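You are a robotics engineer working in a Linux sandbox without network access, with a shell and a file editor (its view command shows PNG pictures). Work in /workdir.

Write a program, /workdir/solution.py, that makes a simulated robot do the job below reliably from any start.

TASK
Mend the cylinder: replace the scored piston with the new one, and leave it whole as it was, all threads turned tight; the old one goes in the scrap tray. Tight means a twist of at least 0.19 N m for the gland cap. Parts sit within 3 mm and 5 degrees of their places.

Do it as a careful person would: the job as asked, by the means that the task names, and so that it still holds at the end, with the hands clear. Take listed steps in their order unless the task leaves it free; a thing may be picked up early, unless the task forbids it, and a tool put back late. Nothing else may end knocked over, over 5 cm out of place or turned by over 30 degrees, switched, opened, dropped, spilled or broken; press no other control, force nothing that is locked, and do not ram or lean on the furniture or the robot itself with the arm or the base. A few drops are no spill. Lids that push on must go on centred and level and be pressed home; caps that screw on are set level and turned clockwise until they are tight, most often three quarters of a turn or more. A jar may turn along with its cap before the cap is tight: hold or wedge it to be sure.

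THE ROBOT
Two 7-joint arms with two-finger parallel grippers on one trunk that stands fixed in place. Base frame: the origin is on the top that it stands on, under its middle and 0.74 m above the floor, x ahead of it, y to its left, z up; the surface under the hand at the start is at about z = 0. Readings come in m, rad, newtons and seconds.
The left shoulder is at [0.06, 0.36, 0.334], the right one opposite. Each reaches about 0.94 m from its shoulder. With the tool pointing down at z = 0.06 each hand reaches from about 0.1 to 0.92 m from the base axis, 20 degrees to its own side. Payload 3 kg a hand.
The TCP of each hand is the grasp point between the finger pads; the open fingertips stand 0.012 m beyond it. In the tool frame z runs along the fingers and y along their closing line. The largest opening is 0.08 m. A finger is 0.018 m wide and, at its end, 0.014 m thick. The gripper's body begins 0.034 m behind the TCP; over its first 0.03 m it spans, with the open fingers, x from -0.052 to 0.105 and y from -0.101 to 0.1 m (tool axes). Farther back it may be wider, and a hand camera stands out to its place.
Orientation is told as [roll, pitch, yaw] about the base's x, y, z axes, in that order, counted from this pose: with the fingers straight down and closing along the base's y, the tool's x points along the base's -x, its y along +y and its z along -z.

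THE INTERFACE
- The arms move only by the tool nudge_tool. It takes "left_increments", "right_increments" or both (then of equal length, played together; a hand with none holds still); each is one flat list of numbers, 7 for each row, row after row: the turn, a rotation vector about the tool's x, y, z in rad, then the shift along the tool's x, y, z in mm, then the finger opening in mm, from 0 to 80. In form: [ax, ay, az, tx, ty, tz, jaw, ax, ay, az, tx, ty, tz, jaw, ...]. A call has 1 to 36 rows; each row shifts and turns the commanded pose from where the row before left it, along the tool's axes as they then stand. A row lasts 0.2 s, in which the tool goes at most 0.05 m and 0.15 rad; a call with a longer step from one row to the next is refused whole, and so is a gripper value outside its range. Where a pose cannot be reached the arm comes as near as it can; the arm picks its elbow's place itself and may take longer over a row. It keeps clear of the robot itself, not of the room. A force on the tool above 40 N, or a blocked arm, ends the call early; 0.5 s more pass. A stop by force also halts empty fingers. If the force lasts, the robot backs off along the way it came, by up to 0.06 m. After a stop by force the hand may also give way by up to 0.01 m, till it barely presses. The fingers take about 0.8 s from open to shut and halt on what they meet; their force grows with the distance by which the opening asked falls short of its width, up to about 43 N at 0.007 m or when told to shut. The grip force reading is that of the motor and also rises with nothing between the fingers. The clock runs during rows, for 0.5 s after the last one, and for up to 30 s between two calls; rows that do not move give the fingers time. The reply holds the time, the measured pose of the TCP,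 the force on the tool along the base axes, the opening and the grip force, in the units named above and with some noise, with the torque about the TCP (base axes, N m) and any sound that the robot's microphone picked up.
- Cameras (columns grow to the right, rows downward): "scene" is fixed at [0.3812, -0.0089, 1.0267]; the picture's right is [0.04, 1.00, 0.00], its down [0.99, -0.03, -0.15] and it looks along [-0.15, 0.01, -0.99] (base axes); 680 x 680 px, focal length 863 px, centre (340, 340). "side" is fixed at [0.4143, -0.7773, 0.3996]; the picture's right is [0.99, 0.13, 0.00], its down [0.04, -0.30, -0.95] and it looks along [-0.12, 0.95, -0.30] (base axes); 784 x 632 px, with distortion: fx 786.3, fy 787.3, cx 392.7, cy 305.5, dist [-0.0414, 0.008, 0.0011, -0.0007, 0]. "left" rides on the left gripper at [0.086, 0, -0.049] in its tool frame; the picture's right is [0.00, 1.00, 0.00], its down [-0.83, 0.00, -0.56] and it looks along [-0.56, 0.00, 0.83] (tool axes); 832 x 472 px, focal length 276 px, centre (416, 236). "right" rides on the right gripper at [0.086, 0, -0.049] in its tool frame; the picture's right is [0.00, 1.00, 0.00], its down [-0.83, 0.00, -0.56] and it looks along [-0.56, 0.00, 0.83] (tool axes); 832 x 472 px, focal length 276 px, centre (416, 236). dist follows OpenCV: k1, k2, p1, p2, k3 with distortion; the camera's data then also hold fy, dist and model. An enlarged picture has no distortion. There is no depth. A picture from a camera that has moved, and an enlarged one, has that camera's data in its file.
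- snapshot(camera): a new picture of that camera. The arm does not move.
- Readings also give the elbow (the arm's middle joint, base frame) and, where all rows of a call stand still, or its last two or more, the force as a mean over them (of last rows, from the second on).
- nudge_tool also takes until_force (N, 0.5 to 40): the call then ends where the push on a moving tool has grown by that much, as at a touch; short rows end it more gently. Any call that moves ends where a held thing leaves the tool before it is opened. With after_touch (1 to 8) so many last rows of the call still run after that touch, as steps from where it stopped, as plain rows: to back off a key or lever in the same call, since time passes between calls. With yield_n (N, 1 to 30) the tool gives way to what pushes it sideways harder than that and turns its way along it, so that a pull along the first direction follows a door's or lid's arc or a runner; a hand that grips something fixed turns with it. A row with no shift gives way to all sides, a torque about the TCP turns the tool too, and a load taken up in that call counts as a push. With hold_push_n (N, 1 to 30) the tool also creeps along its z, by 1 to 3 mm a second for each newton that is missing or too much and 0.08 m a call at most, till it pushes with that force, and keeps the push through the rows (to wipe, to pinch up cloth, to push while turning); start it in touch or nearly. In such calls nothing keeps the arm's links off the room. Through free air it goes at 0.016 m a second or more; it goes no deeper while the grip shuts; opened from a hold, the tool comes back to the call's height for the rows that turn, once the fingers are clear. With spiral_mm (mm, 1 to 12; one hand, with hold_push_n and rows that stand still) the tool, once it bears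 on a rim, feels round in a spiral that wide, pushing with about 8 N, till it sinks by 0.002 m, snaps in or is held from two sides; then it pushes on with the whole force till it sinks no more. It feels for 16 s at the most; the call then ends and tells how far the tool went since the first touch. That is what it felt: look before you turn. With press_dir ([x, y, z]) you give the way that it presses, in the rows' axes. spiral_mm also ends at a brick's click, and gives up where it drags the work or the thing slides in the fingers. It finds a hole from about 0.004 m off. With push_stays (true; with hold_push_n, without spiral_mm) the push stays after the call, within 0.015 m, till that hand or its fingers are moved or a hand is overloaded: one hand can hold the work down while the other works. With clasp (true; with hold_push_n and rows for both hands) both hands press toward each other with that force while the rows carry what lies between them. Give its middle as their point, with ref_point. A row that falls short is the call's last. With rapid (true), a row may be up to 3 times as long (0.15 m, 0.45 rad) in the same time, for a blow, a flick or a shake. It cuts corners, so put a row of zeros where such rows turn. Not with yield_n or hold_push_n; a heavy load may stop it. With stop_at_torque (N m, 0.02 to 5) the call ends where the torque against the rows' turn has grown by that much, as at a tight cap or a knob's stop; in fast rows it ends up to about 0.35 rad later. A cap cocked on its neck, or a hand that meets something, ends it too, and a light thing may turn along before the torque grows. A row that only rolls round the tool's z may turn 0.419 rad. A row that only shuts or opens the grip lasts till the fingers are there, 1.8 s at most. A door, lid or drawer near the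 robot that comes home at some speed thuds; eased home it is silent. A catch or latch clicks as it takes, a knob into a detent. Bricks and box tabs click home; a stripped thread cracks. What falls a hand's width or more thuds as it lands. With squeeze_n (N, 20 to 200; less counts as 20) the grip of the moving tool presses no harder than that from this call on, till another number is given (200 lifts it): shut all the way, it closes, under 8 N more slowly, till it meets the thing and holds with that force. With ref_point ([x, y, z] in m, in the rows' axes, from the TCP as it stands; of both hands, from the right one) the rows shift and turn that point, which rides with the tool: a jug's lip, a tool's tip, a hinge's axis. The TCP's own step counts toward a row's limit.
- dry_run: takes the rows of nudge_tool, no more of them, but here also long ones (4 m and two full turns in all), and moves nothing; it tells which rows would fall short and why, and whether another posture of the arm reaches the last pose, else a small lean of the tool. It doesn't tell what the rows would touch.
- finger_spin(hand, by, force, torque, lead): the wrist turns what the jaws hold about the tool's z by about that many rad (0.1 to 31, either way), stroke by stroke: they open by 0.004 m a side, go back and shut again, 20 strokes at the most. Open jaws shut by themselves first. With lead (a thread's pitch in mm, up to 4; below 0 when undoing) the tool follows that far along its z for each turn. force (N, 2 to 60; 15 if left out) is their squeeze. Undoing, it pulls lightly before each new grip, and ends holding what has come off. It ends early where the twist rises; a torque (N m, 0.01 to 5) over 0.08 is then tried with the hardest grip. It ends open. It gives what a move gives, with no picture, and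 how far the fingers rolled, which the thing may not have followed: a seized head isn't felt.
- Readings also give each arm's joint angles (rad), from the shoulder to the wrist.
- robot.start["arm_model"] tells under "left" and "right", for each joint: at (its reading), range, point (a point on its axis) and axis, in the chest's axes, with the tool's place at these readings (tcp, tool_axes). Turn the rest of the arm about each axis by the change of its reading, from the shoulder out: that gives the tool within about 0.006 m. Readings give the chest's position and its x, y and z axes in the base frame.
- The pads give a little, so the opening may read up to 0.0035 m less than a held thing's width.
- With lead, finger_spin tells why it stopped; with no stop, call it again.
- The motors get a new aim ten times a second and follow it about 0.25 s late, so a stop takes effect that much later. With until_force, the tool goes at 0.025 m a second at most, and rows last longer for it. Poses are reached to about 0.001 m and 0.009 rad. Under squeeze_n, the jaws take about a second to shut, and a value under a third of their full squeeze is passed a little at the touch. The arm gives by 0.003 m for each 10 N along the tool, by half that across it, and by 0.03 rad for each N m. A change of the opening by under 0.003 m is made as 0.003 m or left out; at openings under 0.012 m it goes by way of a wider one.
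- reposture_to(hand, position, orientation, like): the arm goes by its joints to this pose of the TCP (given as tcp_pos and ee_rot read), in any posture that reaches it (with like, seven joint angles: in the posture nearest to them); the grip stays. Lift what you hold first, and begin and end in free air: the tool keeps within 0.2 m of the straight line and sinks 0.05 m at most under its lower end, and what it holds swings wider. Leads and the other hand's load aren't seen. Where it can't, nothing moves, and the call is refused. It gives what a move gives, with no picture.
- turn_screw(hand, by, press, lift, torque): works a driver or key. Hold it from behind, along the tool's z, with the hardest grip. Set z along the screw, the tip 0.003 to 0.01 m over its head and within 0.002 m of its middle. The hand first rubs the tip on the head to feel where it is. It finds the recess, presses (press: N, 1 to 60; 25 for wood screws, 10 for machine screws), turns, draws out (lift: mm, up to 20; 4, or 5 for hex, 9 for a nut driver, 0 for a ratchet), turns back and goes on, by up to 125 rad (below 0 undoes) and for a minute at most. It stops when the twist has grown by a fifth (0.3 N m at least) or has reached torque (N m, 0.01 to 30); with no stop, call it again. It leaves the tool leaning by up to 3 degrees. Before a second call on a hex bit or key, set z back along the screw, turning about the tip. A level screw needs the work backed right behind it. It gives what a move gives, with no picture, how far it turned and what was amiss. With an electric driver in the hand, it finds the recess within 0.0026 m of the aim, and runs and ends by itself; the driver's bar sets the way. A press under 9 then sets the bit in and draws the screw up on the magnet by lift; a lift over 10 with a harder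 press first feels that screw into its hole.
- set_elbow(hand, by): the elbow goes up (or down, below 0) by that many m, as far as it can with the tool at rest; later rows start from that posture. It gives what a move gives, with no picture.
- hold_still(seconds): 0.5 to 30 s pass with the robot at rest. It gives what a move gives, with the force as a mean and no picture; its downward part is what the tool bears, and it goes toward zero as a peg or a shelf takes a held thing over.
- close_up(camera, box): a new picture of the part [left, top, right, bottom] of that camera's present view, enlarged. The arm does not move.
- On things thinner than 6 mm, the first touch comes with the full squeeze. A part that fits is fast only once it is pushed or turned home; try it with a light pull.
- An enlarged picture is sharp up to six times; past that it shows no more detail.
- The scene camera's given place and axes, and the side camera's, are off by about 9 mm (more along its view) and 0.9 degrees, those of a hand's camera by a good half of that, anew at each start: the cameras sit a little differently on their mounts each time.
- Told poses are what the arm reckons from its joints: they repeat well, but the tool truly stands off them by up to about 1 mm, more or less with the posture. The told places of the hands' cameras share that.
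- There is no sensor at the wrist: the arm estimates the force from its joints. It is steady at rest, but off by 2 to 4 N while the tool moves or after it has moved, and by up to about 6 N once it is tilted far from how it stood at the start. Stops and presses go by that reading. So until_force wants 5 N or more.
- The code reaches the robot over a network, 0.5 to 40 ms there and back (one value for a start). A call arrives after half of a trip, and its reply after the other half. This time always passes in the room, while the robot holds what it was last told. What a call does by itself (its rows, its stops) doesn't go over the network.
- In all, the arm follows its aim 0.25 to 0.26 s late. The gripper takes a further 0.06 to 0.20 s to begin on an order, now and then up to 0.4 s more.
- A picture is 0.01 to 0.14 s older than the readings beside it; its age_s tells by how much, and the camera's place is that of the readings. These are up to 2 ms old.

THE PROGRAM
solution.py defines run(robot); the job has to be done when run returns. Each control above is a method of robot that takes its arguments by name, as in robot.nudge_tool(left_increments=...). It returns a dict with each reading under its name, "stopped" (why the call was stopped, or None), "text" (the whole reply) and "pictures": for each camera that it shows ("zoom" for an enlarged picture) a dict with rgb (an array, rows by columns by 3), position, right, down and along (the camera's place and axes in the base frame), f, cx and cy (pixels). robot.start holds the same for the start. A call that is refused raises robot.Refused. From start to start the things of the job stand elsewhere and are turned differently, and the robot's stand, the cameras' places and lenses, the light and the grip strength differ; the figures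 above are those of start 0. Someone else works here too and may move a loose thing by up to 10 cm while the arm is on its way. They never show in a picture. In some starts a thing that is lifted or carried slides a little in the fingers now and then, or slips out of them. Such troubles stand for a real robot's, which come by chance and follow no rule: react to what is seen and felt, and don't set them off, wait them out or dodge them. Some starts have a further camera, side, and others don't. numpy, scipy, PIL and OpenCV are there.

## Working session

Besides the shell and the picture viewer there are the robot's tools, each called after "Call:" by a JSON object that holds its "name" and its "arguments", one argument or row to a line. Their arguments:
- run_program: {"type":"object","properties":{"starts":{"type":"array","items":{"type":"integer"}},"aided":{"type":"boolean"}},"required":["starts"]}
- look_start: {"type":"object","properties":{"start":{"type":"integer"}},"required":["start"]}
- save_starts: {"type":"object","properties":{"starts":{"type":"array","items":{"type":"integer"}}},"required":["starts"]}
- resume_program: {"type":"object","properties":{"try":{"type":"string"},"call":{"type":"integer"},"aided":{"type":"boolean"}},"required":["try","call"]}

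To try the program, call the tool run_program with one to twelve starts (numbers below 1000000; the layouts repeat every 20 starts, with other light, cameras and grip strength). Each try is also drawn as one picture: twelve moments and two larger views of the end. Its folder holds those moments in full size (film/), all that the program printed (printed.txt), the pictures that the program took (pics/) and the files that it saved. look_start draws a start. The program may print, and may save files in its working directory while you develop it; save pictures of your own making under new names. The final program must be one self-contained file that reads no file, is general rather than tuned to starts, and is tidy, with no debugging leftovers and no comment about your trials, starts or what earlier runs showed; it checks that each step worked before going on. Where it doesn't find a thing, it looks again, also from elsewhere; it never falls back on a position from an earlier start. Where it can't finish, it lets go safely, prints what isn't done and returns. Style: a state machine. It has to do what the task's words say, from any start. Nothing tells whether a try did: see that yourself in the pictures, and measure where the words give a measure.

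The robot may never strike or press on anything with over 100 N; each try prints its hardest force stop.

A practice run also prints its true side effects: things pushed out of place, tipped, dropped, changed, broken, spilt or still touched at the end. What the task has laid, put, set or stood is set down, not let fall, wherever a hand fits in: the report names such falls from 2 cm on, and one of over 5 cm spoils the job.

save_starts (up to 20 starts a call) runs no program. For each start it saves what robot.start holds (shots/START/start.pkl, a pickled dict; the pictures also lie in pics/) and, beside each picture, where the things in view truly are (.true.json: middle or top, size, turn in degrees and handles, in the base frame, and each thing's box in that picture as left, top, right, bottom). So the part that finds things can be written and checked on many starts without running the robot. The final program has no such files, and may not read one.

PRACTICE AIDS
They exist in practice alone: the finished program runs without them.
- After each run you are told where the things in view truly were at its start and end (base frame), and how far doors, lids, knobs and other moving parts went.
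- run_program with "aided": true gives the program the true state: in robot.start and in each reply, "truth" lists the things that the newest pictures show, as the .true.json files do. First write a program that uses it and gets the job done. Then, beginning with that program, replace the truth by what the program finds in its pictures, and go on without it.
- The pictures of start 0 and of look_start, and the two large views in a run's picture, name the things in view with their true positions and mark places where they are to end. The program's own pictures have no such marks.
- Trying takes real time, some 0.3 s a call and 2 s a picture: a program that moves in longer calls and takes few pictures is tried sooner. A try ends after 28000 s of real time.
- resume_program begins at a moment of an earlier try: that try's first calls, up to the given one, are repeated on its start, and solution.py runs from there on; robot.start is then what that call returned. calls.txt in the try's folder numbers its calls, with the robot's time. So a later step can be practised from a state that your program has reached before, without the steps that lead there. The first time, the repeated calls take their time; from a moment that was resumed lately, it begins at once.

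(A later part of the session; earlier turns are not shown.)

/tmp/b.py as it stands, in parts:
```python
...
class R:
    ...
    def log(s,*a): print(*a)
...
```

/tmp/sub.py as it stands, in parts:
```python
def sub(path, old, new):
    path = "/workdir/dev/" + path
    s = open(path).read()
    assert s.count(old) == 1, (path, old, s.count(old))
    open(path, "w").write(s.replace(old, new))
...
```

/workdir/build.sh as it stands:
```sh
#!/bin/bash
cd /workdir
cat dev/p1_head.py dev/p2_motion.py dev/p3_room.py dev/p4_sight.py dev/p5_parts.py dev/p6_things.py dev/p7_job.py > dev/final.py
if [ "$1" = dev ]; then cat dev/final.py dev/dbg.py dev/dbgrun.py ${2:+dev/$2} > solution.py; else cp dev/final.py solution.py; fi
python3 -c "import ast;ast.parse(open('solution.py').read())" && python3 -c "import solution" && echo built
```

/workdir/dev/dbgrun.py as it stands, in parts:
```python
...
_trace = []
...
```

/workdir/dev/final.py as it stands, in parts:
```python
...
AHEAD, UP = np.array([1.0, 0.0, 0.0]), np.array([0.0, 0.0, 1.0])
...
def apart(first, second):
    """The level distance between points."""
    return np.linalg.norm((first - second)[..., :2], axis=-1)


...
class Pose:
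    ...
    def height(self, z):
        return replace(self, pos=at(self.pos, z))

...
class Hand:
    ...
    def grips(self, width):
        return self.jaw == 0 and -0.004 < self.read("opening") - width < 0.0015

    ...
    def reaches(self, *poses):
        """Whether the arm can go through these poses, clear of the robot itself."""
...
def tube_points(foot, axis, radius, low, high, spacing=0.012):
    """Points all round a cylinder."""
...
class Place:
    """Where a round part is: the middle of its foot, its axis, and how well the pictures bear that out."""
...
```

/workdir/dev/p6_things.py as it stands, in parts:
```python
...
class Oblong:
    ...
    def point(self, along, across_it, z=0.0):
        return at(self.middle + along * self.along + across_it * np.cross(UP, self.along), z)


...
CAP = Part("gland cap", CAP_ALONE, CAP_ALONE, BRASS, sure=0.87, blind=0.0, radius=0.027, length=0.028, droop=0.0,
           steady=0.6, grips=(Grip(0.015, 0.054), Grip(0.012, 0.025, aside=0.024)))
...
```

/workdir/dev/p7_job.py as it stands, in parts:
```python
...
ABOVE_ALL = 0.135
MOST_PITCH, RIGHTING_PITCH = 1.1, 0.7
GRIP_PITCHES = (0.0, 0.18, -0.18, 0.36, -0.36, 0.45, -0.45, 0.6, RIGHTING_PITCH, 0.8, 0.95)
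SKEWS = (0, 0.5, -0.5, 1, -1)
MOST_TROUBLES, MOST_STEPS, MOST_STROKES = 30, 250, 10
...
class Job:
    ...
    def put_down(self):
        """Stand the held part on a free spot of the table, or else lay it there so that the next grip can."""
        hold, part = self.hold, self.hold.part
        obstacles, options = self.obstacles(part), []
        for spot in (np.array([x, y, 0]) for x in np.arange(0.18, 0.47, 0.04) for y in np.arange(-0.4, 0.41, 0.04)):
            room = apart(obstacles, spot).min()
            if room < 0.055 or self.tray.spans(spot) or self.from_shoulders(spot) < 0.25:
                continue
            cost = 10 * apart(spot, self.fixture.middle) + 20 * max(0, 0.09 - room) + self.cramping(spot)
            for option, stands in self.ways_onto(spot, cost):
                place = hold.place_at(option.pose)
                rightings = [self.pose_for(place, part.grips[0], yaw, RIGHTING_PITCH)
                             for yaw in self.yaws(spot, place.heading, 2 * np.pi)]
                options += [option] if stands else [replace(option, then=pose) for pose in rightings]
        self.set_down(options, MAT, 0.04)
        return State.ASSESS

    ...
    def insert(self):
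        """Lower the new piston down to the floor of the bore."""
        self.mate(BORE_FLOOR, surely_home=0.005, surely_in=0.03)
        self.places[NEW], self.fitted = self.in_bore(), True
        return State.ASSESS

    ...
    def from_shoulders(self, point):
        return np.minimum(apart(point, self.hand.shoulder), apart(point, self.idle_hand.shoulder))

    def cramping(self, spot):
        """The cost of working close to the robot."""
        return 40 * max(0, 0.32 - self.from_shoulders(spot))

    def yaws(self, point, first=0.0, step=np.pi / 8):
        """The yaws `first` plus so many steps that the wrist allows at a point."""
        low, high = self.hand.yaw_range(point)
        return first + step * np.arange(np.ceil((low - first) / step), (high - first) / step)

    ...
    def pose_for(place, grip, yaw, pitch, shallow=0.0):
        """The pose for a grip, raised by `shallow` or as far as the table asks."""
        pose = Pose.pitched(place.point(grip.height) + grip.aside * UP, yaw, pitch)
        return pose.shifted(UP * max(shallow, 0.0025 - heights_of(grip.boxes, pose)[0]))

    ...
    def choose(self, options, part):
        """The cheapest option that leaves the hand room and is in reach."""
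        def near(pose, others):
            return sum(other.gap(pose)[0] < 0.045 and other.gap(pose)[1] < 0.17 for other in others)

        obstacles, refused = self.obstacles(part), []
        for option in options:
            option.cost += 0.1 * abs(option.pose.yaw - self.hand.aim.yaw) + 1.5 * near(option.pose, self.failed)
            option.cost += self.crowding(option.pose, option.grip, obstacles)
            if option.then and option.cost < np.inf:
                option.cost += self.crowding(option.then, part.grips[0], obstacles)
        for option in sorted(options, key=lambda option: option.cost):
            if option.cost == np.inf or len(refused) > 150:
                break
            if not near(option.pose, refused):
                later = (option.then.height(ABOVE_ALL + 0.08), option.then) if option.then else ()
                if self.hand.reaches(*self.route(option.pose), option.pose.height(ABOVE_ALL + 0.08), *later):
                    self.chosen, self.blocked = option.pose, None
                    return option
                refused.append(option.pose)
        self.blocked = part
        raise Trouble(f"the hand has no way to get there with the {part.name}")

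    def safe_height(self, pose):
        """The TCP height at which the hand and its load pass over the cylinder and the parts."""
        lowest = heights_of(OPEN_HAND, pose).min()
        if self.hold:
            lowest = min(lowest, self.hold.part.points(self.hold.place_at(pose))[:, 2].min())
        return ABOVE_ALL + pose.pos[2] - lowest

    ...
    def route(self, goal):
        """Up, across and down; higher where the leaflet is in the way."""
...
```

```bash
cd /workdir; sed -n 860,935p runs/036_start501/log.txt | cut -c1-260
```

```text
    fit_level gland cap foot [ 0.4102 -0.1702  0.1179] axis [ 0.82 -0.55 -0.15] tilt 99 score 0.67 centre [ 0.4217 -0.1778  0.1159]
    fit_level gland cap foot [ 0.4099 -0.1814  0.1179] axis [ 0.89  0.44 -0.15] tilt 99 score 0.67 centre [ 0.4223 -0.1754  0.1159]
    fit_level gland cap foot [ 0.4508 -0.1781  0.014 ] axis [0. 0. 1.] tilt 0 score 0.58 centre [ 0.4508 -0.1781  0.028 ]
    fit_level gland cap foot [ 0.4105 -0.1699  0.1179] axis [ 0.82 -0.55 -0.15] tilt 99 score 0.67 centre [ 0.4219 -0.1776  0.1159]
    fit_level gland cap foot [ 0.4497 -0.1845  0.0168] axis [0.01 0.62 0.78] tilt 38 score 0.62 centre [ 0.4498 -0.1758  0.0278]
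    fit_level gland cap foot [ 0.4512 -0.1832  0.0168] axis [-0.11  0.61  0.78] tilt 38 score 0.61 centre [ 0.4497 -0.1747  0.0278]
    fit_level gland cap foot [ 0.4497 -0.1718  0.0168] axis [ 0.   -0.62  0.78] tilt 38 score 0.62 centre [ 0.4498 -0.1805  0.0278]
    fit_level gland cap foot [ 0.4547 -0.1784  0.0168] axis [-0.62  0.01  0.78] tilt 38 score 0.62 centre [ 0.446  -0.1782  0.0278]
    fit_level gland cap foot [ 0.4539 -0.1782  0.    ] axis [0. 0. 1.] tilt 0 score 0.60 centre [ 0.4539 -0.1782  0.014 ]
    fit_fallen gland cap foot [ 0.4572 -0.1787  0.0202] axis [-0.22  0.04 -0.97] tilt 167 score 0.90 centre [ 0.4542 -0.1781  0.0065]
    fit_jointly gland cap foot [ 0.4524 -0.1784  0.0283] axis [ 0.06 -0.   -1.  ] tilt 177 score 0.92 centre [ 0.4532 -0.1784  0.0144]
== take wanted gland cap cpu 134.1
181 dry_run every row is in reach
    choose  cost 13.44 pos [ 0.4533 -0.1784  0.0172] yaw 0.00 pitch -0.45 grip (0.015, 0.054) then None 
182 l   t 326.5 [0.4529, -0.1784, 0.0694] [0.0, -0.447, 0.0] F [0.6, -0.1, 0.9] Tz -0.05 op 0.0799 0.1 q7 0.686  
183 snapshot {'camera': 'left'}
184 close_up {'camera': 'left', 'box': [324, 140, 516, 332]}
    fit_level gland cap foot [ 0.4526 -0.1781  0.0283] axis [ 0.06 -0.   -1.  ] tilt 177 score 0.91 centre [ 0.4533 -0.1781  0.0144]
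185 l   t 327.7 [0.4531, -0.1784, 0.0693] [0.0, -0.445, 0.0] F [0.6, -0.3, 0.8] Tz -0.04 op 0.0799 0.1 q7 0.686  
186 l   t 328.6 [0.4531, -0.1784, 0.0693] [0.0, -0.445, 0.0] F [0.4, -0.1, 0.9] Tz -0.05 op 0.07 0.1 q7 0.686  
187 l  {'until_force': 7.0} t 333.7 [0.4529, -0.1783, 0.0177] [0.0, -0.445, 0.0] F [0.1, -0.8, 2.6] Tz 0.04 op 0.07 0.1 q7 0.71  
188 l  {'squeeze_n': 200} t 335.3 [0.4529, -0.1782, 0.0177] [0.0, -0.447, 0.0] F [-0.4, -0.2, 2.3] Tz 0.0 op 0.0535 29.3 q7 0.71  
189 l   t 337.5 [0.4525, -0.1778, 0.1523] [0.002, -0.445, 0.0] F [0.1, -0.4, 0.0] Tz -0.1 op 0.0535 28.9 q7 0.703  
== put_down wanted gland cap cpu 134.7
190 dry_run left hand would fall short: row 5, 6, 7, 8, 9, 10, 11, 12, 18, 19, 20 (row 5: the arm is stretched; short by 0.027 m and 0.367 rad; another posture of
191 dry_run left hand would fall short: row 4, 5, 6, 7, 8, 9, 10, 11, 12 (row 4: the arm is stretched; short by 0.033 m and 0.332 rad; another posture of the arm 
192 dry_run left hand would fall short: row 20, 21, 22, 23, 24 (row 20: the arm is stretched; short by 0.001 m and 0.157 rad; no clear posture reaches the last po
193 dry_run left hand would fall short: row 4, 5, 6, 7, 8, 9, 10, 11, 12, 13, 14 (row 4: joint 3 at its end (1 is at the shoulder); short by 0.042 m and 0.314 rad
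194 dry_run left hand would fall short: row 4, 5, 6, 7, 8, 9, 10, 11, 12, 13, 14, 19, 20 (row 4: the arm is stretched; short by 0.023 m and 0.209 rad; another pos
195 dry_run left hand would fall short: row 3, 4, 5, 6, 7, 8, 9, 10, 11, 12, 13, 14 (row 3: the arm is stretched; short by 0.005 m and 0.052 rad; another posture 
196 dry_run left hand would fall short: row 21, 23 (row 21: joint 3 at its end (1 is at the shoulder); short by 0.002 m and 0.052 rad; no clear posture reaches th
197 dry_run left hand would fall short: row 3, 4, 5, 6, 7, 8, 9, 10, 11, 12, 13, 14, 15, 16 (row 3: the arm is stretched; short by 0.005 m and 0.035 rad; another 
198 dry_run left hand would fall short: row 8, 9, 12, 13, 14, 15, 16, 17, 18, 19, 20, 21, 22, 23 (row 8: the arm would meet the other arm; short by 0.006 m and 0.
199 dry_run left hand would fall short: row 5, 6, 7, 8, 9, 10 (row 5: joint 3 at its end (1 is at the shoulder); short by 0.035 m and 0.436 rad; another posture o
200 dry_run left hand would fall short: row 3, 4, 5, 6, 7, 8, 9, 10, 11, 12, 13, 14, 15, 16, 17, 18, 19 (row 3: the arm is stretched; short by 0.023 m and 0.14 ra
201 dry_run left hand would fall short: row 19, 20, 21, 22, 23, 24 (row 19: joint 3 at its end (1 is at the shoulder); short by 0.002 m and 0.279 rad; no clear po
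202 dry_run left hand would fall short: row 3, 4, 5, 6, 7, 8, 9, 10, 11, 12, 13, 14 (row 3: the arm is stretched; short by 0.01 m and 0.07 rad; another posture of
203 dry_run left hand would fall short: row 3, 4, 5, 6, 7, 8, 9, 10, 11, 12, 13, 14, 15, 16, 17, 18, 19 (row 3: the arm is stretched; short by 0.005 m and 0.035 r
204 dry_run left hand would fall short: row 4, 5, 6, 7, 8, 9, 10, 11, 12, 13, 14, 15, 19, 20 (row 4: the arm is stretched; short by 0.039 m and 0.314 rad; another
205 dry_run left hand would fall short: row 3, 4, 5, 6, 7, 8, 9, 10, 11, 12, 13, 14, 15, 16, 17, 18, 19 (row 3: the arm is stretched; short by 0.033 m and 0.209 r
206 dry_run left hand would fall short: row 3, 4, 5, 6, 7, 8, 9, 10, 11, 12, 13, 14, 15 (row 3: the arm is stretched; short by 0.018 m and 0.122 rad; another post
207 dry_run left hand would fall short: row 17, 18, 19, 20, 21, 22, 23 (row 17: the arm is stretched; short by 0.001 m and 0.122 rad; no clear posture reaches the
208 dry_run left hand would fall short: row 8, 9, 10, 11, 12, 13, 14, 15, 16, 17, 18, 19, 20, 21, 22, 23 (row 8: the arm would meet the other arm; short by 0.012 
209 dry_run left hand would fall short: row 9, 10, 11, 12, 13, 14, 15, 20, 21, 22, 23, 24 (row 9: joint 3, 7 at its end (1 is at the shoulder); short by 0.009 m a
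210 dry_run left hand would fall short: row 18, 19, 20, 21, 22, 23, 24 (row 18: the arm is stretched; short by 0.001 m and 0.087 rad; no clear posture reaches the
211 dry_run left hand would fall short: row 17, 18, 19, 20, 21, 22, 23 (row 17: the arm is stretched; short by 0.001 m and 0.367 rad; no clear posture reaches the
212 dry_run left hand would fall short: row 9, 10, 11, 12, 13, 14, 15, 19, 20, 21, 22, 23, 24, 25 (row 9: joint 3, 7 at its end (1 is at the shoulder); short by 0
213 dry_run left hand would fall short: row 17, 18, 19, 20, 21, 22, 23, 24 (row 17: the arm is stretched; short by 0.001 m and 0.052 rad; no clear posture reaches
214 dry_run left hand would fall short: row 4, 5, 6, 7, 8, 9, 10, 11, 12, 13, 14, 18, 19, 20 (row 4: the arm is stretched; short by 0.014 m and 0.175 rad; another
215 dry_run left hand would fall short: row 10, 11, 14, 15, 16, 17, 18, 19, 20, 21, 22, 23 (row 10: the arm is stretched; short by 0.053 m and 0.0 rad; no clear p
216 dry_run left hand would fall short: row 4, 5, 6, 7, 8, 9, 10, 11, 12, 16, 17, 18, 19, 20 (row 4: the arm is stretched; short by 0.02 m and 0.157 rad; another 
217 dry_run left hand would fall short: row 4, 5, 6, 7, 8, 9, 10, 11, 12, 13, 18, 19, 20 (row 4: the arm is stretched; short by 0.008 m and 0.07 rad; another post
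218 dry_run left hand would fall short: row 5, 6, 7, 8 (row 5: joint 3 at its end (1 is at the shoulder); short by 0.006 m and 0.07 rad; another posture of the ar
219 dry_run left hand would fall short: row 6, 7, 8, 9, 10, 11, 12, 13, 14, 15 (row 6: the arm would meet the other arm; short by 0.014 m and 0.227 rad; another p
220 dry_run left hand would fall short: row 7, 8, 9, 10, 11, 12, 13, 14, 15, 16, 17, 18, 19, 20, 21, 22, 23 (row 7: the arm would meet the other arm; short by 0.0
221 dry_run left hand would fall short: row 4, 5, 6, 7, 8, 9, 10, 11, 12, 13, 15, 16, 17, 18, 19 (row 4: the arm is stretched; short by 0.049 m and 0.384 rad; ano
222 dry_run left hand would fall short: row 5, 6, 7, 8, 9, 10, 11, 12, 13, 14 (row 5: the arm would meet the other arm; short by 0.023 m and 0.349 rad; another po
223 dry_run left hand would fall short: row 4, 5, 6, 7, 8, 9, 10, 11, 12, 13, 14, 15, 16, 17, 18, 19 (row 4: the arm is stretched; short by 0.056 m and 0.332 rad;
224 dry_run left hand would fall short: row 4, 5, 6, 7, 8, 9, 10, 19 (row 4: the arm is stretched; short by 0.012 m and 0.105 rad; another posture of the arm reac
225 dry_run left hand would fall short: row 16, 17, 18, 19, 20, 21, 22, 23, 24 (row 16: the arm would meet the other arm; short by 0.0 m and 0.175 rad; no clear p
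226 dry_run left hand would fall short: row 4, 5, 6, 7, 8, 9, 10, 11, 12, 13, 14, 15, 17, 18, 19, 20 (row 4: the arm is stretched; short by 0.034 m and 0.244 rad;
227 dry_run left hand would fall short: row 5, 6, 7, 8, 9, 10, 11, 12, 18, 19, 20 (row 5: the arm is stretched; short by 0.026 m and 0.262 rad; another posture of
228 dry_run left hand would fall short: row 6, 7, 8, 9, 20 (row 6: joint 3 at its end (1 is at the shoulder); short by 0.006 m and 0.07 rad; another posture of th
229 dry_run left hand would fall short: row 7, 8, 9, 10, 11, 12, 13, 14, 15, 16, 17, 18, 19, 20, 21, 22, 23 (row 7: the arm would meet the other arm; short by 0.0
230 dry_run left hand would fall short: row 22, 23, 24 (row 22: the arm is stretched; short by 0.001 m and 0.262 rad; no clear posture reaches the last pose from 
231 dry_run left hand would fall short: row 15, 16, 17, 18, 19, 20, 21, 22, 23, 24, 25 (row 15: joint 3 at its end (1 is at the shoulder); short by 0.0 m and 0.20
232 dry_run left hand would fall short: row 7, 8, 9, 10, 11, 12, 13, 14, 15, 16, 17, 18, 19, 20, 21, 22, 23 (row 7: the arm would meet the other arm; short by 0.0
233 dry_run left hand would fall short: row 11, 12, 13, 16, 17, 18, 22, 23, 24 (row 11: joint 3, 6 at its end (1 is at the shoulder); short by 0.058 m and 0.0 rad
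   XXX Trouble('the hand has no way to get there with the gland cap')
== recover wanted gland cap cpu 136.2
234 l   t 340.5 [0.4525, -0.178, 0.152] [0.0, -0.445, 0.0] F [-0.1, 0.1, 0.3] Tz -0.12 op 0.0535 28.8 q7 0.703  
235 l   t 341.2 [0.4525, -0.178, 0.1528] [0.0, -0.445, 0.0] F [0.1, -0.5, 0.3] Tz -0.11 op 0.0535 29.4 q7 0.703  
== assess wanted gland cap cpu 136.2
236 l   t 345.6 [0.2991, -0.0298, 0.3589] [0.0, 0.178, -0.001] F [-0.7, 0.9, -1.0] Tz 0.03 op 0.0535 28.5 q7 0.592  
   !!! gland cap world [ 0.454 -0.178  0.148] -> [ 0.297 -0.03   0.354] rel [0.001 0.    0.005] -> [ 0.001 -0.     0.005] tilt 144 yaw 99.0
237 snapshot {'camera': 'left'}
```

```bash
cd /workdir; cat /tmp/sub.py; cat dev/chaos_perch.py; grep -n "choose\|== " runs/035_start4005/log.txt | cut -c1-160 | head -60; diff <(cat dev/v6/p*.py) <(cat dev/p1_head.py dev/p2_motion.py dev/p3_room.py dev/p4_sight.py dev/p5_parts.py dev/p6_things.py dev/p7_job.py)
```

```text
def sub(path, old, new):
    path = "/workdir/dev/" + path
    s = open(path).read()
    assert s.count(old) == 1, (path, old, s.count(old))
    open(path, "w").write(s.replace(old, new))
def between(path, start, end, new):
    path = "/workdir/dev/" + path
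    s = open(path).read()
    assert s.count(start) == 1, (start, s.count(start))
    a = s.index(start); b = s.index(end, a + 1)
    open(path, "w").write(s[:a] + new + s[b:])


SEED = 1
def CHAOS(job, spy):
    """leave parts perched on the cylinder, as a slip just over it may"""
    rng = np.random.default_rng([SEED] + [int(abs(x) * 1e4) for x in spy.start["left_tcp_pos"] + spy.start["right_tcp_pos"]])
    plan = {key for key, odds in dict(cap_off=0.7, old=0.6, new=0.6, cap_on=0.7).items() if rng.random() < odds}
    spy.log("chaos plan", plan)
    def perch(key):
        hand, hold = job.hand, job.hold
        plan.discard(key)
        cap = hold.part is CAP
        offset = heading(rng.uniform(0, 7)) * rng.choice([0.002, 0.004, 0.008, 0.013] if cap else [0.002, 0.004, 0.008])
        lean = heading(rng.uniform(0, 7))[:2] * rng.choice([0.05, 0.15, 0.25])
        pose = Pose(np.zeros(3), float(np.clip(hand.aim.yaw, *(np.array(hand.yaw_range(job.fixture.middle)) + [0.5, -0.5]))), lean)
        foot = hold.place_at(pose).foot
        top = job.on_axis(0.132 if cap else 0.105) + offset
        pose = replace(pose, pos=top - foot)
        hand.to(pose.height(pose.pos[2] + 0.02), pose).wait().go()
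        hand.feel(pose.pos - (0.045 if cap else 0.03) * UP, 5)
        hand.to(hand.aim.shifted(0.001 * UP)).open(hold.grip.jaw + 0.006).wait(3).to(hand.aim.shifted(0.06 * UP)).shut().wait(2).play()
        spy.log("   CHAOS perch", key, offset, lean); _trace.append("PERCH")
        raise Trouble("the held thing left the tool (injected)")
    lift, mate = job.lift, job.mate
    def lifted(hold):
        in_bore = job.inside(hold.part)
        lift(hold)
        if hold.part is CAP and spy.tag == "unscrew" and "cap_off" in plan: perch("cap_off")
        if hold.part is OLD and in_bore and "old" in plan: perch("old")
    def mating(*a, **k):
        key = "cap_on" if job.hold.part is CAP else "new"
        if key in plan:
            job.travel(Pose(job.on_axis(0.24), job.hand.aim.yaw * 0))
            perch(key)
        return mate(*a, **k)
    job.lift, job.mate = lifted, mating
17c17
< UP = np.array([0.0, 0.0, 1.0])
---
> AHEAD, UP = np.array([1.0, 0.0, 0.0]), np.array([0.0, 0.0, 1.0])
270a271,276
> def farthest(boxes, pose, way):
>     """How far each of the hand's boxes reaches along a direction."""
>     x, y, z = way @ pose.axes
>     return way @ pose.pos + (boxes * [x, abs(y), z]).max(axis=1).sum(axis=1)
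> 
> 
273,274c279
<     x, y, z = pose.axes[2]
<     return pose.pos[2] + (boxes * [x, -abs(y), z]).min(axis=1).sum(axis=1)
---
>     return -farthest(boxes, pose, -UP)
618a624,635
> def find_wall(view):
>     """How far ahead the bench's back wall is, which rises from the mat's far edge."""
>     edge = view.on_level(np.vstack(view.outlines(MAT, 20000) + [np.zeros((0, 2))]), 0)
>     ahead = edge[np.abs(edge[:, 1]) < 0.75, 0]
>     return np.percentile(ahead, 98) if len(ahead) else np.inf
> 
> 
> # The post between the arms, and the plate that stands out from it.
> POST = np.vstack([tube_points(np.zeros(3), UP, 0.05, 0, 0.16, 0.02),
>                   sheet_points(np.array([0.04, -0.025, 0.115]), 0.04 * AHEAD, 0.05 * np.cross(UP, AHEAD))])
> 
> 
682c699
<         guesses = best((self.fit_level(view, guess) for guess in guesses), 3)
---
>         guesses = best((self.fit_level(view, guess) for guess in guesses + [seen_at(view, pixel, self.MIDDLE)]), 3)
830a848
>         self.wall = np.inf
896c914
<                 self.leaflet = Leaflet.find(view) or self.leaflet
---
>                 self.leaflet, self.wall = Leaflet.find(view) or self.leaflet, find_wall(view)
1081c1099,1100
<         yield from filter(self.hand.reaches, (pose.shifted(shift) for pose in SIDE_VIEWS))
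---
>         poses = (pose.shifted(shift) for pose in SIDE_VIEWS)
>         yield from (pose for pose in poses if self.clears_wall(pose) and self.hand.reaches(pose))
1219c1238
<         """Points on the fixture, the tray, the leaflet and the other parts, save a rod that the cap hangs on."""
---
>         """Points on the post, the things on the table and the other parts, save a rod that the cap hangs on."""
1221c1240
<         return np.vstack([thing.points() for thing in (self.fixture, self.tray, self.leaflet) if thing]
---
>         return np.vstack([POST] + [thing.points() for thing in (self.fixture, self.tray, self.leaflet) if thing]
1223a1243,1245
>     def clears_wall(self, pose):
>         return farthest(OPEN_HAND, pose, AHEAD).max() < self.wall + 0.01
> 
1280c1302
<         if not clears_table(grip, pose):
---
>         if not (clears_table(grip, pose) and self.clears_wall(pose)):grep: runs/035_start4005/log.txt: No such file or directory
```

```bash
cd /workdir; cat > /tmp/e.py <<'EOF'
import sys; sys.path.insert(0,'/tmp')
from sub import *
sub("p7_job.py", """MOST_PITCH, RIGHTING_PITCH = 1.1, 0.7
GRIP_PITCHES = (0.0, 0.18, -0.18, 0.36, -0.36, 0.45, -0.45, 0.6, RIGHTING_PITCH, 0.8, 0.95)
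""", """MOST_PITCH, GRIP_PITCHES = 1.1, (0.0, 0.18, -0.18, 0.36, -0.36, 0.45, -0.45, 0.6, 0.7, 0.8, 0.95)
RIGHTINGS = ((0.0, 0.7), (np.pi, -0.45))        # grips to stand a lying part up: the yaw from its axis, the pitch
""")
sub("p7_job.py", """                rightings = [self.pose_for(place, part.grips[0], yaw, RIGHTING_PITCH)
                             for yaw in self.yaws(spot, place.heading, 2 * np.pi)]
""", """                rightings = [self.pose_for(place, part.grips[0], yaw, pitch) for offset, pitch in RIGHTINGS
                             for yaw in self.yaws(spot, place.heading + offset, 2 * np.pi)]
""")
sub("p7_job.py", """            if not near(option.pose, refused):
                later = (option.then.height(ABOVE_ALL + 0.08), option.then) if option.then else ()
                if self.hand.reaches(*self.route(option.pose), option.pose.height(ABOVE_ALL + 0.08), *later):
                    self.chosen, self.blocked = option.pose, None
                    return option
                refused.append(option.pose)
""", """            poses = [pose for pose in (option.pose, option.then) if pose]
            if not any(near(pose, refused) for pose in poses):
                too_far = next((pose for pose in poses if not self.can_visit(pose)), None)
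                if not too_far:
                    self.chosen, self.blocked = option.pose, None
                    return option
                refused.append(too_far)
""")
sub("p7_job.py", """    def safe_height(self, pose):""", """    def can_visit(self, pose):
        return self.hand.reaches(*self.route(pose), pose.height(ABOVE_ALL + 0.08))

    def safe_height(self, pose):""")
sub("p7_job.py", """        return 40 * max(0, 0.32 - self.from_shoulders(spot))
""", """        return 40 * (max(0, 0.32 - self.from_shoulders(spot)) + max(0, 0.24 - apart(spot, POST_FOOT)))
""")
sub("p6_things.py", """POST = np.vstack([tube_points(np.zeros(3), UP, 0.05, 0, 0.16, 0.02),""", """POST_FOOT = np.zeros(3)
POST = np.vstack([tube_points(POST_FOOT, UP, 0.05, 0, 0.16, 0.02),""")
EOF
python3 /tmp/e.py
cat > dev/chaos_flip.py <<'EOF'


def CHAOS(job, spy):
    """make the cap end upside down on the table, by two regrips with a reversed belief"""
    stage = [0]
    put_down = job.put_down
    def reverse():
        h = job.hold
        h.place = Place(h.place.point(0.027), -h.place.axis)
    grips_on = job.grips_on
    def fake_grips(part, place):
        if part is CAP and stage[0] == 1 and place.tilted:
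            stage[0] = 2
            fake = Place(place.point(0.027), -place.axis)
            spy.log("   CHAOS flip: reversed grip"); _trace.append("REV")
            return [o for o in grips_on(part, fake) if o.grip is CAP.grips[0]]
        return grips_on(part, place)
    def flipping():
        if job.hold.part is CAP and stage[0] == 0:
            stage[0] = 1
            pose = job.hand.aim
            job.hold.ways_down = lambda: [(0, p, False) for p in (1.0,)]
            _trace.append("LAY")
        elif job.hold.part is CAP and stage[0] == 2:
            stage[0] = 3
            reverse(); _trace.append("FLIP")
        return put_down()
    job.put_down, job.grips_on = flipping, fake_grips
EOF
./build.sh dev; python3 /tmp/b.py | grep -c choose;  python3 /tmp/b.py | cut -c1-200
```

```text
built
20
-- new piston [ 0.3225 -0.158   0.0199] [ 0.97  0.17 -0.15]
    choose  cost 13.90 pos [ 0.4004 -0.1444  0.0145] yaw -0.18 pitch 0.00 grip (0.08, 0.014) then None 
  ways [(np.float64(10.018139983211672), np.float64(-0.0091), False), (np.float64(10.054419949635015), np.float64(0.0), False)] 0.6
== put_down wanted None cpu 1.0
    choose  cost 11.78 pos [ 0.363  -0.223   0.0156] yaw -0.79 pitch -0.01 grip (0.08, 0.014) then -3.93 
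   XXX Stop()
   3.0
-- new piston [ 0.272 -0.144  0.017] [0.62 0.74 0.27]
    choose  cost 13.80 pos [ 0.2788 -0.1359  0.02  ] yaw -2.27 pitch 0.70 grip (0.011, 0.036) then None 
  ways [(np.float64(10.554582807849428), np.float64(0.2773), False), (np.float64(10.874582807849428), np.float64(0.1973), False), (np.float64(11.194582807849429), np.float64(0.1173), False), (np.float
== put_down wanted None cpu 3.9
    choose  cost 12.33 pos [ 0.3756 -0.2     0.0197] yaw 0.00 pitch 0.28 grip (0.011, 0.036) then 0.0 
   XXX Stop()
   5.0
-- new piston [ 0.3    -0.3     0.0199] [ 0.97  0.17 -0.15]
    choose  cost 3.97 pos [ 0.3779 -0.2864  0.0172] yaw 0.17 pitch 0.45 grip (0.08, 0.014) then None 
  ways [(np.float64(3.5007400747907167), np.float64(-1.0304), True), (np.float64(10.900852578799077), np.float64(0.4504), False), (np.float64(11.220852578799077), np.float64(0.3704), False), (np.float
== put_down wanted None cpu 9.0
    choose  cost 5.16 pos [ 0.3386 -0.2     0.0828] yaw 0.00 pitch -1.03 grip (0.08, 0.014) then None 
   XXX Stop()
   5.6
-- new piston [ 0.276 -0.196  0.   ] [0. 0. 1.]
    choose  cost 0.00 pos [ 0.276 -0.196  0.08 ] yaw 0.00 pitch 0.00 grip (0.08, 0.014) then None 
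  ways [(np.float64(0.0), np.float64(0.0), True)] 0.3
== put_down wanted None cpu 14.3
    choose  cost 1.66 pos [ 0.34 -0.2   0.08] yaw 0.00 pitch 0.00 grip (0.08, 0.014) then None 
   XXX Stop()
   0.8
== insert wanted None cpu 14.8
    choose  cost 0.06 pos [ 0.335 -0.05   0.106] yaw 0.00 pitch 0.00 grip (0.08, 0.014) then None 
   XXX Stop()
   0.8
-- scored piston [ 0.335 -0.05   0.026] [0. 0. 1.]
    choose  cost 0.06 pos [ 0.335 -0.05   0.106] yaw 0.00 pitch 0.00 grip (0.08, 0.014) then None 
  ways [(np.float64(0.0), np.float64(0.0), True)] 0.1
== scrap wanted None cpu 15.0
    choose  cost 0.00 pos [0.37  0.17  0.084] yaw 0.00 pitch 0.00 grip (0.08, 0.014) then None 
   XXX Stop()
   0.2
-- scored piston [0.3    0.07   0.0199] [ 0.97  0.17 -0.15]
    choose  cost 3.44 pos [0.3107 0.0719 0.0393] yaw -1.40 pitch 0.00 grip (0.011, 0.022) then None 
  ways [(10.0, 0.0, False)] 0.4
== scrap wanted None cpu 15.4
    choose  cost 10.00 pos [0.37  0.134 0.043] yaw 0.00 pitch 0.00 grip (0.011, 0.022) then None 
   XXX Stop()
   0.4
-- gland cap [ 0.3 -0.2  0. ] [0. 0. 1.]
    choose  cost 0.14 pos [ 0.3   -0.2    0.015] yaw -1.18 pitch 0.00 grip (0.015, 0.054) then None 
  ways [(np.float64(0.0), np.float64(0.0), True)] 0.2
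== put_down wanted None cpu 15.7
    choose  cost 1.76 pos [ 0.34  -0.2    0.015] yaw -0.79 pitch 0.00 grip (0.015, 0.054) then None 
   XXX Stop()
   0.8
== seat wanted None cpu 16.3
    choose  cost 1.23 pos [ 0.335  -0.05    0.0935] yaw 0.00 pitch 0.00 grip (0.015, 0.054) then None 
   XXX Stop()
   0.8
-- gland cap [ 0.3   -0.2    0.026] [-0. -0. -1.]
    choose  cost 13.37 pos [ 0.3    -0.2     0.0172] yaw 0.39 pitch -0.45 grip (0.015, 0.054) then None 
  ways [(np.float64(12.881592653589795), np.float64(0.9608), False), (np.float64(13.201592653589794), np.float64(0.8808), False)] 0.3
== put_down wanted None cpu 16.6
    choose  cost 15.34 pos [ 0.382  -0.2848  0.029 ] yaw -1.18 pitch 0.96 grip (0.015, 0.054) then -1.18 
   XXX Stop()
   2.3
-- gland cap [ 0.3   -0.2    0.027] [0.54 0.84 0.  ]
    choose  cost 6.93 pos [ 0.3081 -0.1874  0.027 ] yaw -2.14 pitch 0.00 grip (0.015, 0.054) then None 
  ways [(np.float64(5.541592653589793), np.float64(0.9708), True), (np.float64(10.0), np.float64(0.0), False)] 0.1
== put_down wanted None cpu 18.6
    choose  cost 7.32 pos [ 0.3398 -0.1995  0.0275] yaw -1.18 pitch 0.97 grip (0.015, 0.054) then None 
   XXX Stop()
   1.8
```

```bash
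cd /workdir; ./build.sh dev chaos_flip.py
```

```text
built
```

Call:
{"name": "run_program", "arguments": {
  "starts": [601,604,605,607,608,613,614,618],
  "aided": true
}}

```text
start 601: the program ran to its end; ended at 312 s after 173 calls; force stops 0; side effects: none; picture: runs/037_start601/film.png
truly, at the start (base frame, m): new piston middle [0.256, -0.097, 0.047], turned 63.0 degrees; gland cap middle [0.335, 0.0, 0.087], turned -90.0 degrees; scored piston middle [0.335, 0.0, 0.073], turned -90.0 degrees; scrap tray top [0.37, 0.22, 0.004], turned -90.0 degrees; leaflet middle [0.623, -0.053, 0.133], turned -101.0 degrees; scrap tray middle [0.37, 0.22, 0.018], turned -90.0 degrees
truly, at the end (base frame, m): new piston middle [0.335, 0.0, 0.073], turned 63.0 degrees; gland cap middle [0.335, 0.0, 0.087], turned -169.0 degrees; scored piston middle [0.371, 0.221, 0.051], turned -90.0 degrees; scrap tray top [0.37, 0.22, 0.004], turned -90.0 degrees; leaflet middle [0.623, -0.053, 0.133], turned -101.0 degrees; scrap tray middle [0.37, 0.22, 0.018], turned -90.0 degrees
The cap is down and bears a twist of 0.39 N m.
Done: the new piston is in, the cap is tight and the scored piston is in the scrap tray.
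prep asse meas asse unsc LAY put_ asse take scra asse take inse asse take seat tigh tw0.29 tw0.39 asse calls 173 t 311.1

start 604: the program ran to its end; ended at 429 s after 493 calls; force stops 0; side effects: none; picture: runs/037_start604/film.png
truly, at the start (base frame, m): new piston middle [0.174, -0.254, 0.047], turned -82.0 degrees; gland cap middle [0.285, -0.1, 0.087], turned -90.0 degrees; scored piston middle [0.285, -0.1, 0.073], turned -90.0 degrees; scrap tray top [0.32, 0.12, 0.004], turned -90.0 degrees; leaflet middle [0.555, -0.104, 0.133], turned -77.0 degrees; scrap tray middle [0.32, 0.12, 0.018], turned -90.0 degrees
truly, at the end (base frame, m): new piston middle [0.285, -0.1, 0.073], turned -58.0 degrees; gland cap middle [0.285, -0.1, 0.087], turned 44.0 degrees; scored piston middle [0.322, 0.125, 0.051], turned -90.0 degrees; scrap tray top [0.32, 0.12, 0.004], turned -90.0 degrees; leaflet middle [0.555, -0.104, 0.133], turned -77.0 degrees; scrap tray middle [0.32, 0.12, 0.018], turned -90.0 degrees
TAKE: the arm fell short
RECOVER: the arm fell short
TAKE: the hand has no way to get there with the new piston
TAKE: the hand has no way to get there with the new piston
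TAKE: the gland cap is not where it was
The cap is down and bears a twist of 0.49 N m.
Done: the new piston is in, the cap is tight and the scored piston is in the scrap tray.
prep asse meas asse unsc LAY put_ asse take scra asse take reco rele asse take reco asse take reco asse take inse asse take reco asse take seat tigh tw0.00 tw0.02 tw0.49 asse calls 493 t 428.7

start 605: the program ran to its end; ended at 224 s after 125 calls; force stops 0; side effects: none; picture: runs/037_start605/film.png
truly, at the start (base frame, m): new piston middle [0.34, -0.274, 0.047], turned -86.0 degrees; gland cap middle [0.235, -0.1, 0.087], turned -90.0 degrees; scored piston middle [0.235, -0.1, 0.073], turned -90.0 degrees; scrap tray top [0.27, 0.12, 0.004], turned -90.0 degrees; leaflet middle [0.54, -0.179, 0.133], turned -99.0 degrees; scrap tray middle [0.27, 0.12, 0.018], turned -90.0 degrees
truly, at the end (base frame, m): new piston middle [0.235, -0.1, 0.073], turned -86.0 degrees; gland cap middle [0.235, -0.1, 0.087], turned -48.0 degrees; scored piston middle [0.269, 0.125, 0.051], turned -90.0 degrees; scrap tray top [0.27, 0.12, 0.004], turned -90.0 degrees; scrap tray middle [0.27, 0.12, 0.018], turned -90.0 degrees; leaflet middle [0.54, -0.179, 0.133], turned -99.0 degrees
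The cap is down and bears a twist of 0.80 N m.
Done: the new piston is in, the cap is tight and the scored piston is in the scrap tray.
prep asse meas asse unsc LAY put_ asse take scra asse take inse asse take seat tigh tw0.80 asse calls 125 t 223.7

start 607: the program ran to its end; ended at 236 s after 144 calls; force stops 0; side effects: none; picture: runs/037_start607/film.png
truly, at the start (base frame, m): new piston middle [0.313, -0.177, 0.047], turned 158.0 degrees; gland cap middle [0.335, -0.05, 0.087], turned -90.0 degrees; scored piston middle [0.335, -0.05, 0.073], turned -90.0 degrees; scrap tray top [0.37, 0.17, 0.004], turned -90.0 degrees; leaflet middle [0.644, 0.017, 0.133], turned -92.0 degrees; scrap tray middle [0.37, 0.17, 0.018], turned -90.0 degrees
truly, at the end (base frame, m): new piston middle [0.335, -0.05, 0.073], turned 158.0 degrees; gland cap middle [0.335, -0.05, 0.087], turned 133.0 degrees; scored piston middle [0.373, 0.174, 0.051], turned -90.0 degrees; scrap tray top [0.37, 0.17, 0.004], turned -90.0 degrees; scrap tray middle [0.37, 0.17, 0.018], turned -90.0 degrees; leaflet middle [0.644, 0.017, 0.133], turned -92.0 degrees
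The cap is down and bears a twist of 0.62 N m.
Done: the new piston is in, the cap is tight and the scored piston is in the scrap tray.
prep asse meas asse unsc LAY put_ asse take scra asse take inse asse take seat tigh tw0.31 tw0.62 asse calls 144 t 235.7

start 608: the program ran to its end; ended at 288 s after 154 calls; force stops 0; side effects: none; picture: runs/037_start608/film.png
truly, at the start (base frame, m): new piston middle [0.373, -0.07, 0.047], turned 2.0 degrees; gland cap middle [0.285, 0.05, 0.087], turned -90.0 degrees; scored piston middle [0.285, 0.05, 0.073], turned -90.0 degrees; scrap tray top [0.32, 0.27, 0.004], turned -90.0 degrees; leaflet middle [0.556, 0.114, 0.133], turned -90.0 degrees; scrap tray middle [0.32, 0.27, 0.018], turned -90.0 degrees
truly, at the end (base frame, m): new piston middle [0.285, 0.05, 0.073], turned 2.0 degrees; gland cap middle [0.285, 0.05, 0.087], turned -165.0 degrees; scored piston middle [0.34, 0.241, 0.051], turned -90.0 degrees; scrap tray top [0.32, 0.27, 0.004], turned -90.0 degrees; leaflet middle [0.556, 0.114, 0.133], turned -90.0 degrees
UNSCREW: stopped in row 3 (left hand): the held thing left the tool; the commanded pose is now the measured one
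The cap is down and bears a twist of 0.92 N m.
Done: the new piston is in, the cap is tight and the scored piston is in the scrap tray.
prep asse meas asse unsc reco asse unsc LAY put_ asse take scra asse take inse asse take seat tigh tw0.00 tw0.23 tw0.92 asse calls 154 t 287.5

start 613: the program ran to its end; ended at 250 s after 134 calls; force stops 0; side effects: none; picture: runs/037_start613/film.png
truly, at the start (base frame, m): new piston middle [0.23, -0.202, 0.047], turned 123.0 degrees; gland cap middle [0.335, -0.05, 0.087], turned -90.0 degrees; scored piston middle [0.335, -0.05, 0.073], turned -90.0 degrees; scrap tray top [0.37, 0.17, 0.004], turned -90.0 degrees; leaflet middle [0.513, -0.179, 0.133], turned -92.0 degrees; scrap tray middle [0.37, 0.17, 0.018], turned -90.0 degrees
truly, at the end (base frame, m): new piston middle [0.335, -0.05, 0.073], turned 124.0 degrees; gland cap middle [0.335, -0.05, 0.087], turned -18.0 degrees; scored piston middle [0.37, 0.172, 0.051], turned -90.0 degrees; scrap tray top [0.37, 0.17, 0.004], turned -90.0 degrees; leaflet middle [0.513, -0.179, 0.133], turned -92.0 degrees; scrap tray middle [0.37, 0.17, 0.018], turned -90.0 degrees
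The cap is down and bears a twist of 0.79 N m.
Done: the new piston is in, the cap is tight and the scored piston is in the scrap tray.
prep asse meas asse unsc LAY put_ asse take scra asse take inse asse take seat tigh tw0.79 asse calls 134 t 249.9

start 614: the program ran to its end; ended at 475 s after 381 calls; force stops 0; side effects: none; picture: runs/037_start614/film.png
truly, at the start (base frame, m): new piston middle [0.249, -0.195, 0.047], turned 17.0 degrees; gland cap middle [0.235, -0.1, 0.087], turned -90.0 degrees; scored piston middle [0.235, -0.1, 0.073], turned -90.0 degrees; scrap tray top [0.27, 0.12, 0.004], turned -90.0 degrees; leaflet middle [0.521, -0.02, 0.133], turned -83.0 degrees
truly, at the end (base frame, m): new piston middle [0.235, -0.1, 0.073], turned 16.0 degrees; gland cap middle [0.235, -0.1, 0.087], turned -94.0 degrees; scored piston middle [0.273, 0.126, 0.051], turned -90.0 degrees; scrap tray top [0.27, 0.12, 0.004], turned -90.0 degrees; leaflet middle [0.543, -0.013, 0.133], turned -77.0 degrees; scrap tray middle [0.27, 0.12, 0.018], turned -90.0 degrees
PUT_DOWN: stopped in row 10 (left hand): the held thing left the tool; the commanded pose is now the measured one
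TAKE: the gland cap is not where it was
ASSESS: the arm fell short
TAKE: the gland cap is not where it was
The cap is down and bears a twist of 0.62 N m.
Done: the new piston is in, the cap is tight and the scored piston is in the scrap tray.
prep asse meas asse unsc LAY put_ reco asse take scra asse take inse asse take put_ asse take REV reco asse unta asse take FLIP put_ asse take put_ asse take reco asse take seat tigh tw0.21 tw0.62 asse calls 381 t 474.9

start 618: the program ran to its end; ended at 263 s after 137 calls; force stops 0; side effects: none; picture: runs/037_start618/film.png
truly, at the start (base frame, m): new piston middle [0.449, -0.025, 0.047], turned -172.0 degrees; gland cap middle [0.335, 0.0, 0.087], turned -90.0 degrees; scored piston middle [0.335, 0.0, 0.073], turned -90.0 degrees; scrap tray top [0.37, 0.22, 0.004], turned -90.0 degrees; scrap tray middle [0.37, 0.22, 0.018], turned -90.0 degrees; leaflet middle [0.609, -0.077, 0.133], turned -87.0 degrees
truly, at the end (base frame, m): new piston middle [0.335, 0.0, 0.073], turned -170.0 degrees; gland cap middle [0.335, 0.0, 0.087], turned 90.0 degrees; scored piston middle [0.375, 0.222, 0.051], turned -90.0 degrees; scrap tray top [0.37, 0.22, 0.004], turned -90.0 degrees; leaflet middle [0.609, -0.077, 0.133], turned -87.0 degrees; scrap tray middle [0.37, 0.22, 0.018], turned -90.0 degrees
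The cap is down and bears a twist of 0.77 N m.
Done: the new piston is in, the cap is tight and the scored piston is in the scrap tray.
prep asse meas asse unsc LAY put_ asse take scra asse take inse asse take seat tigh tw0.77 asse calls 137 t 263.0
```

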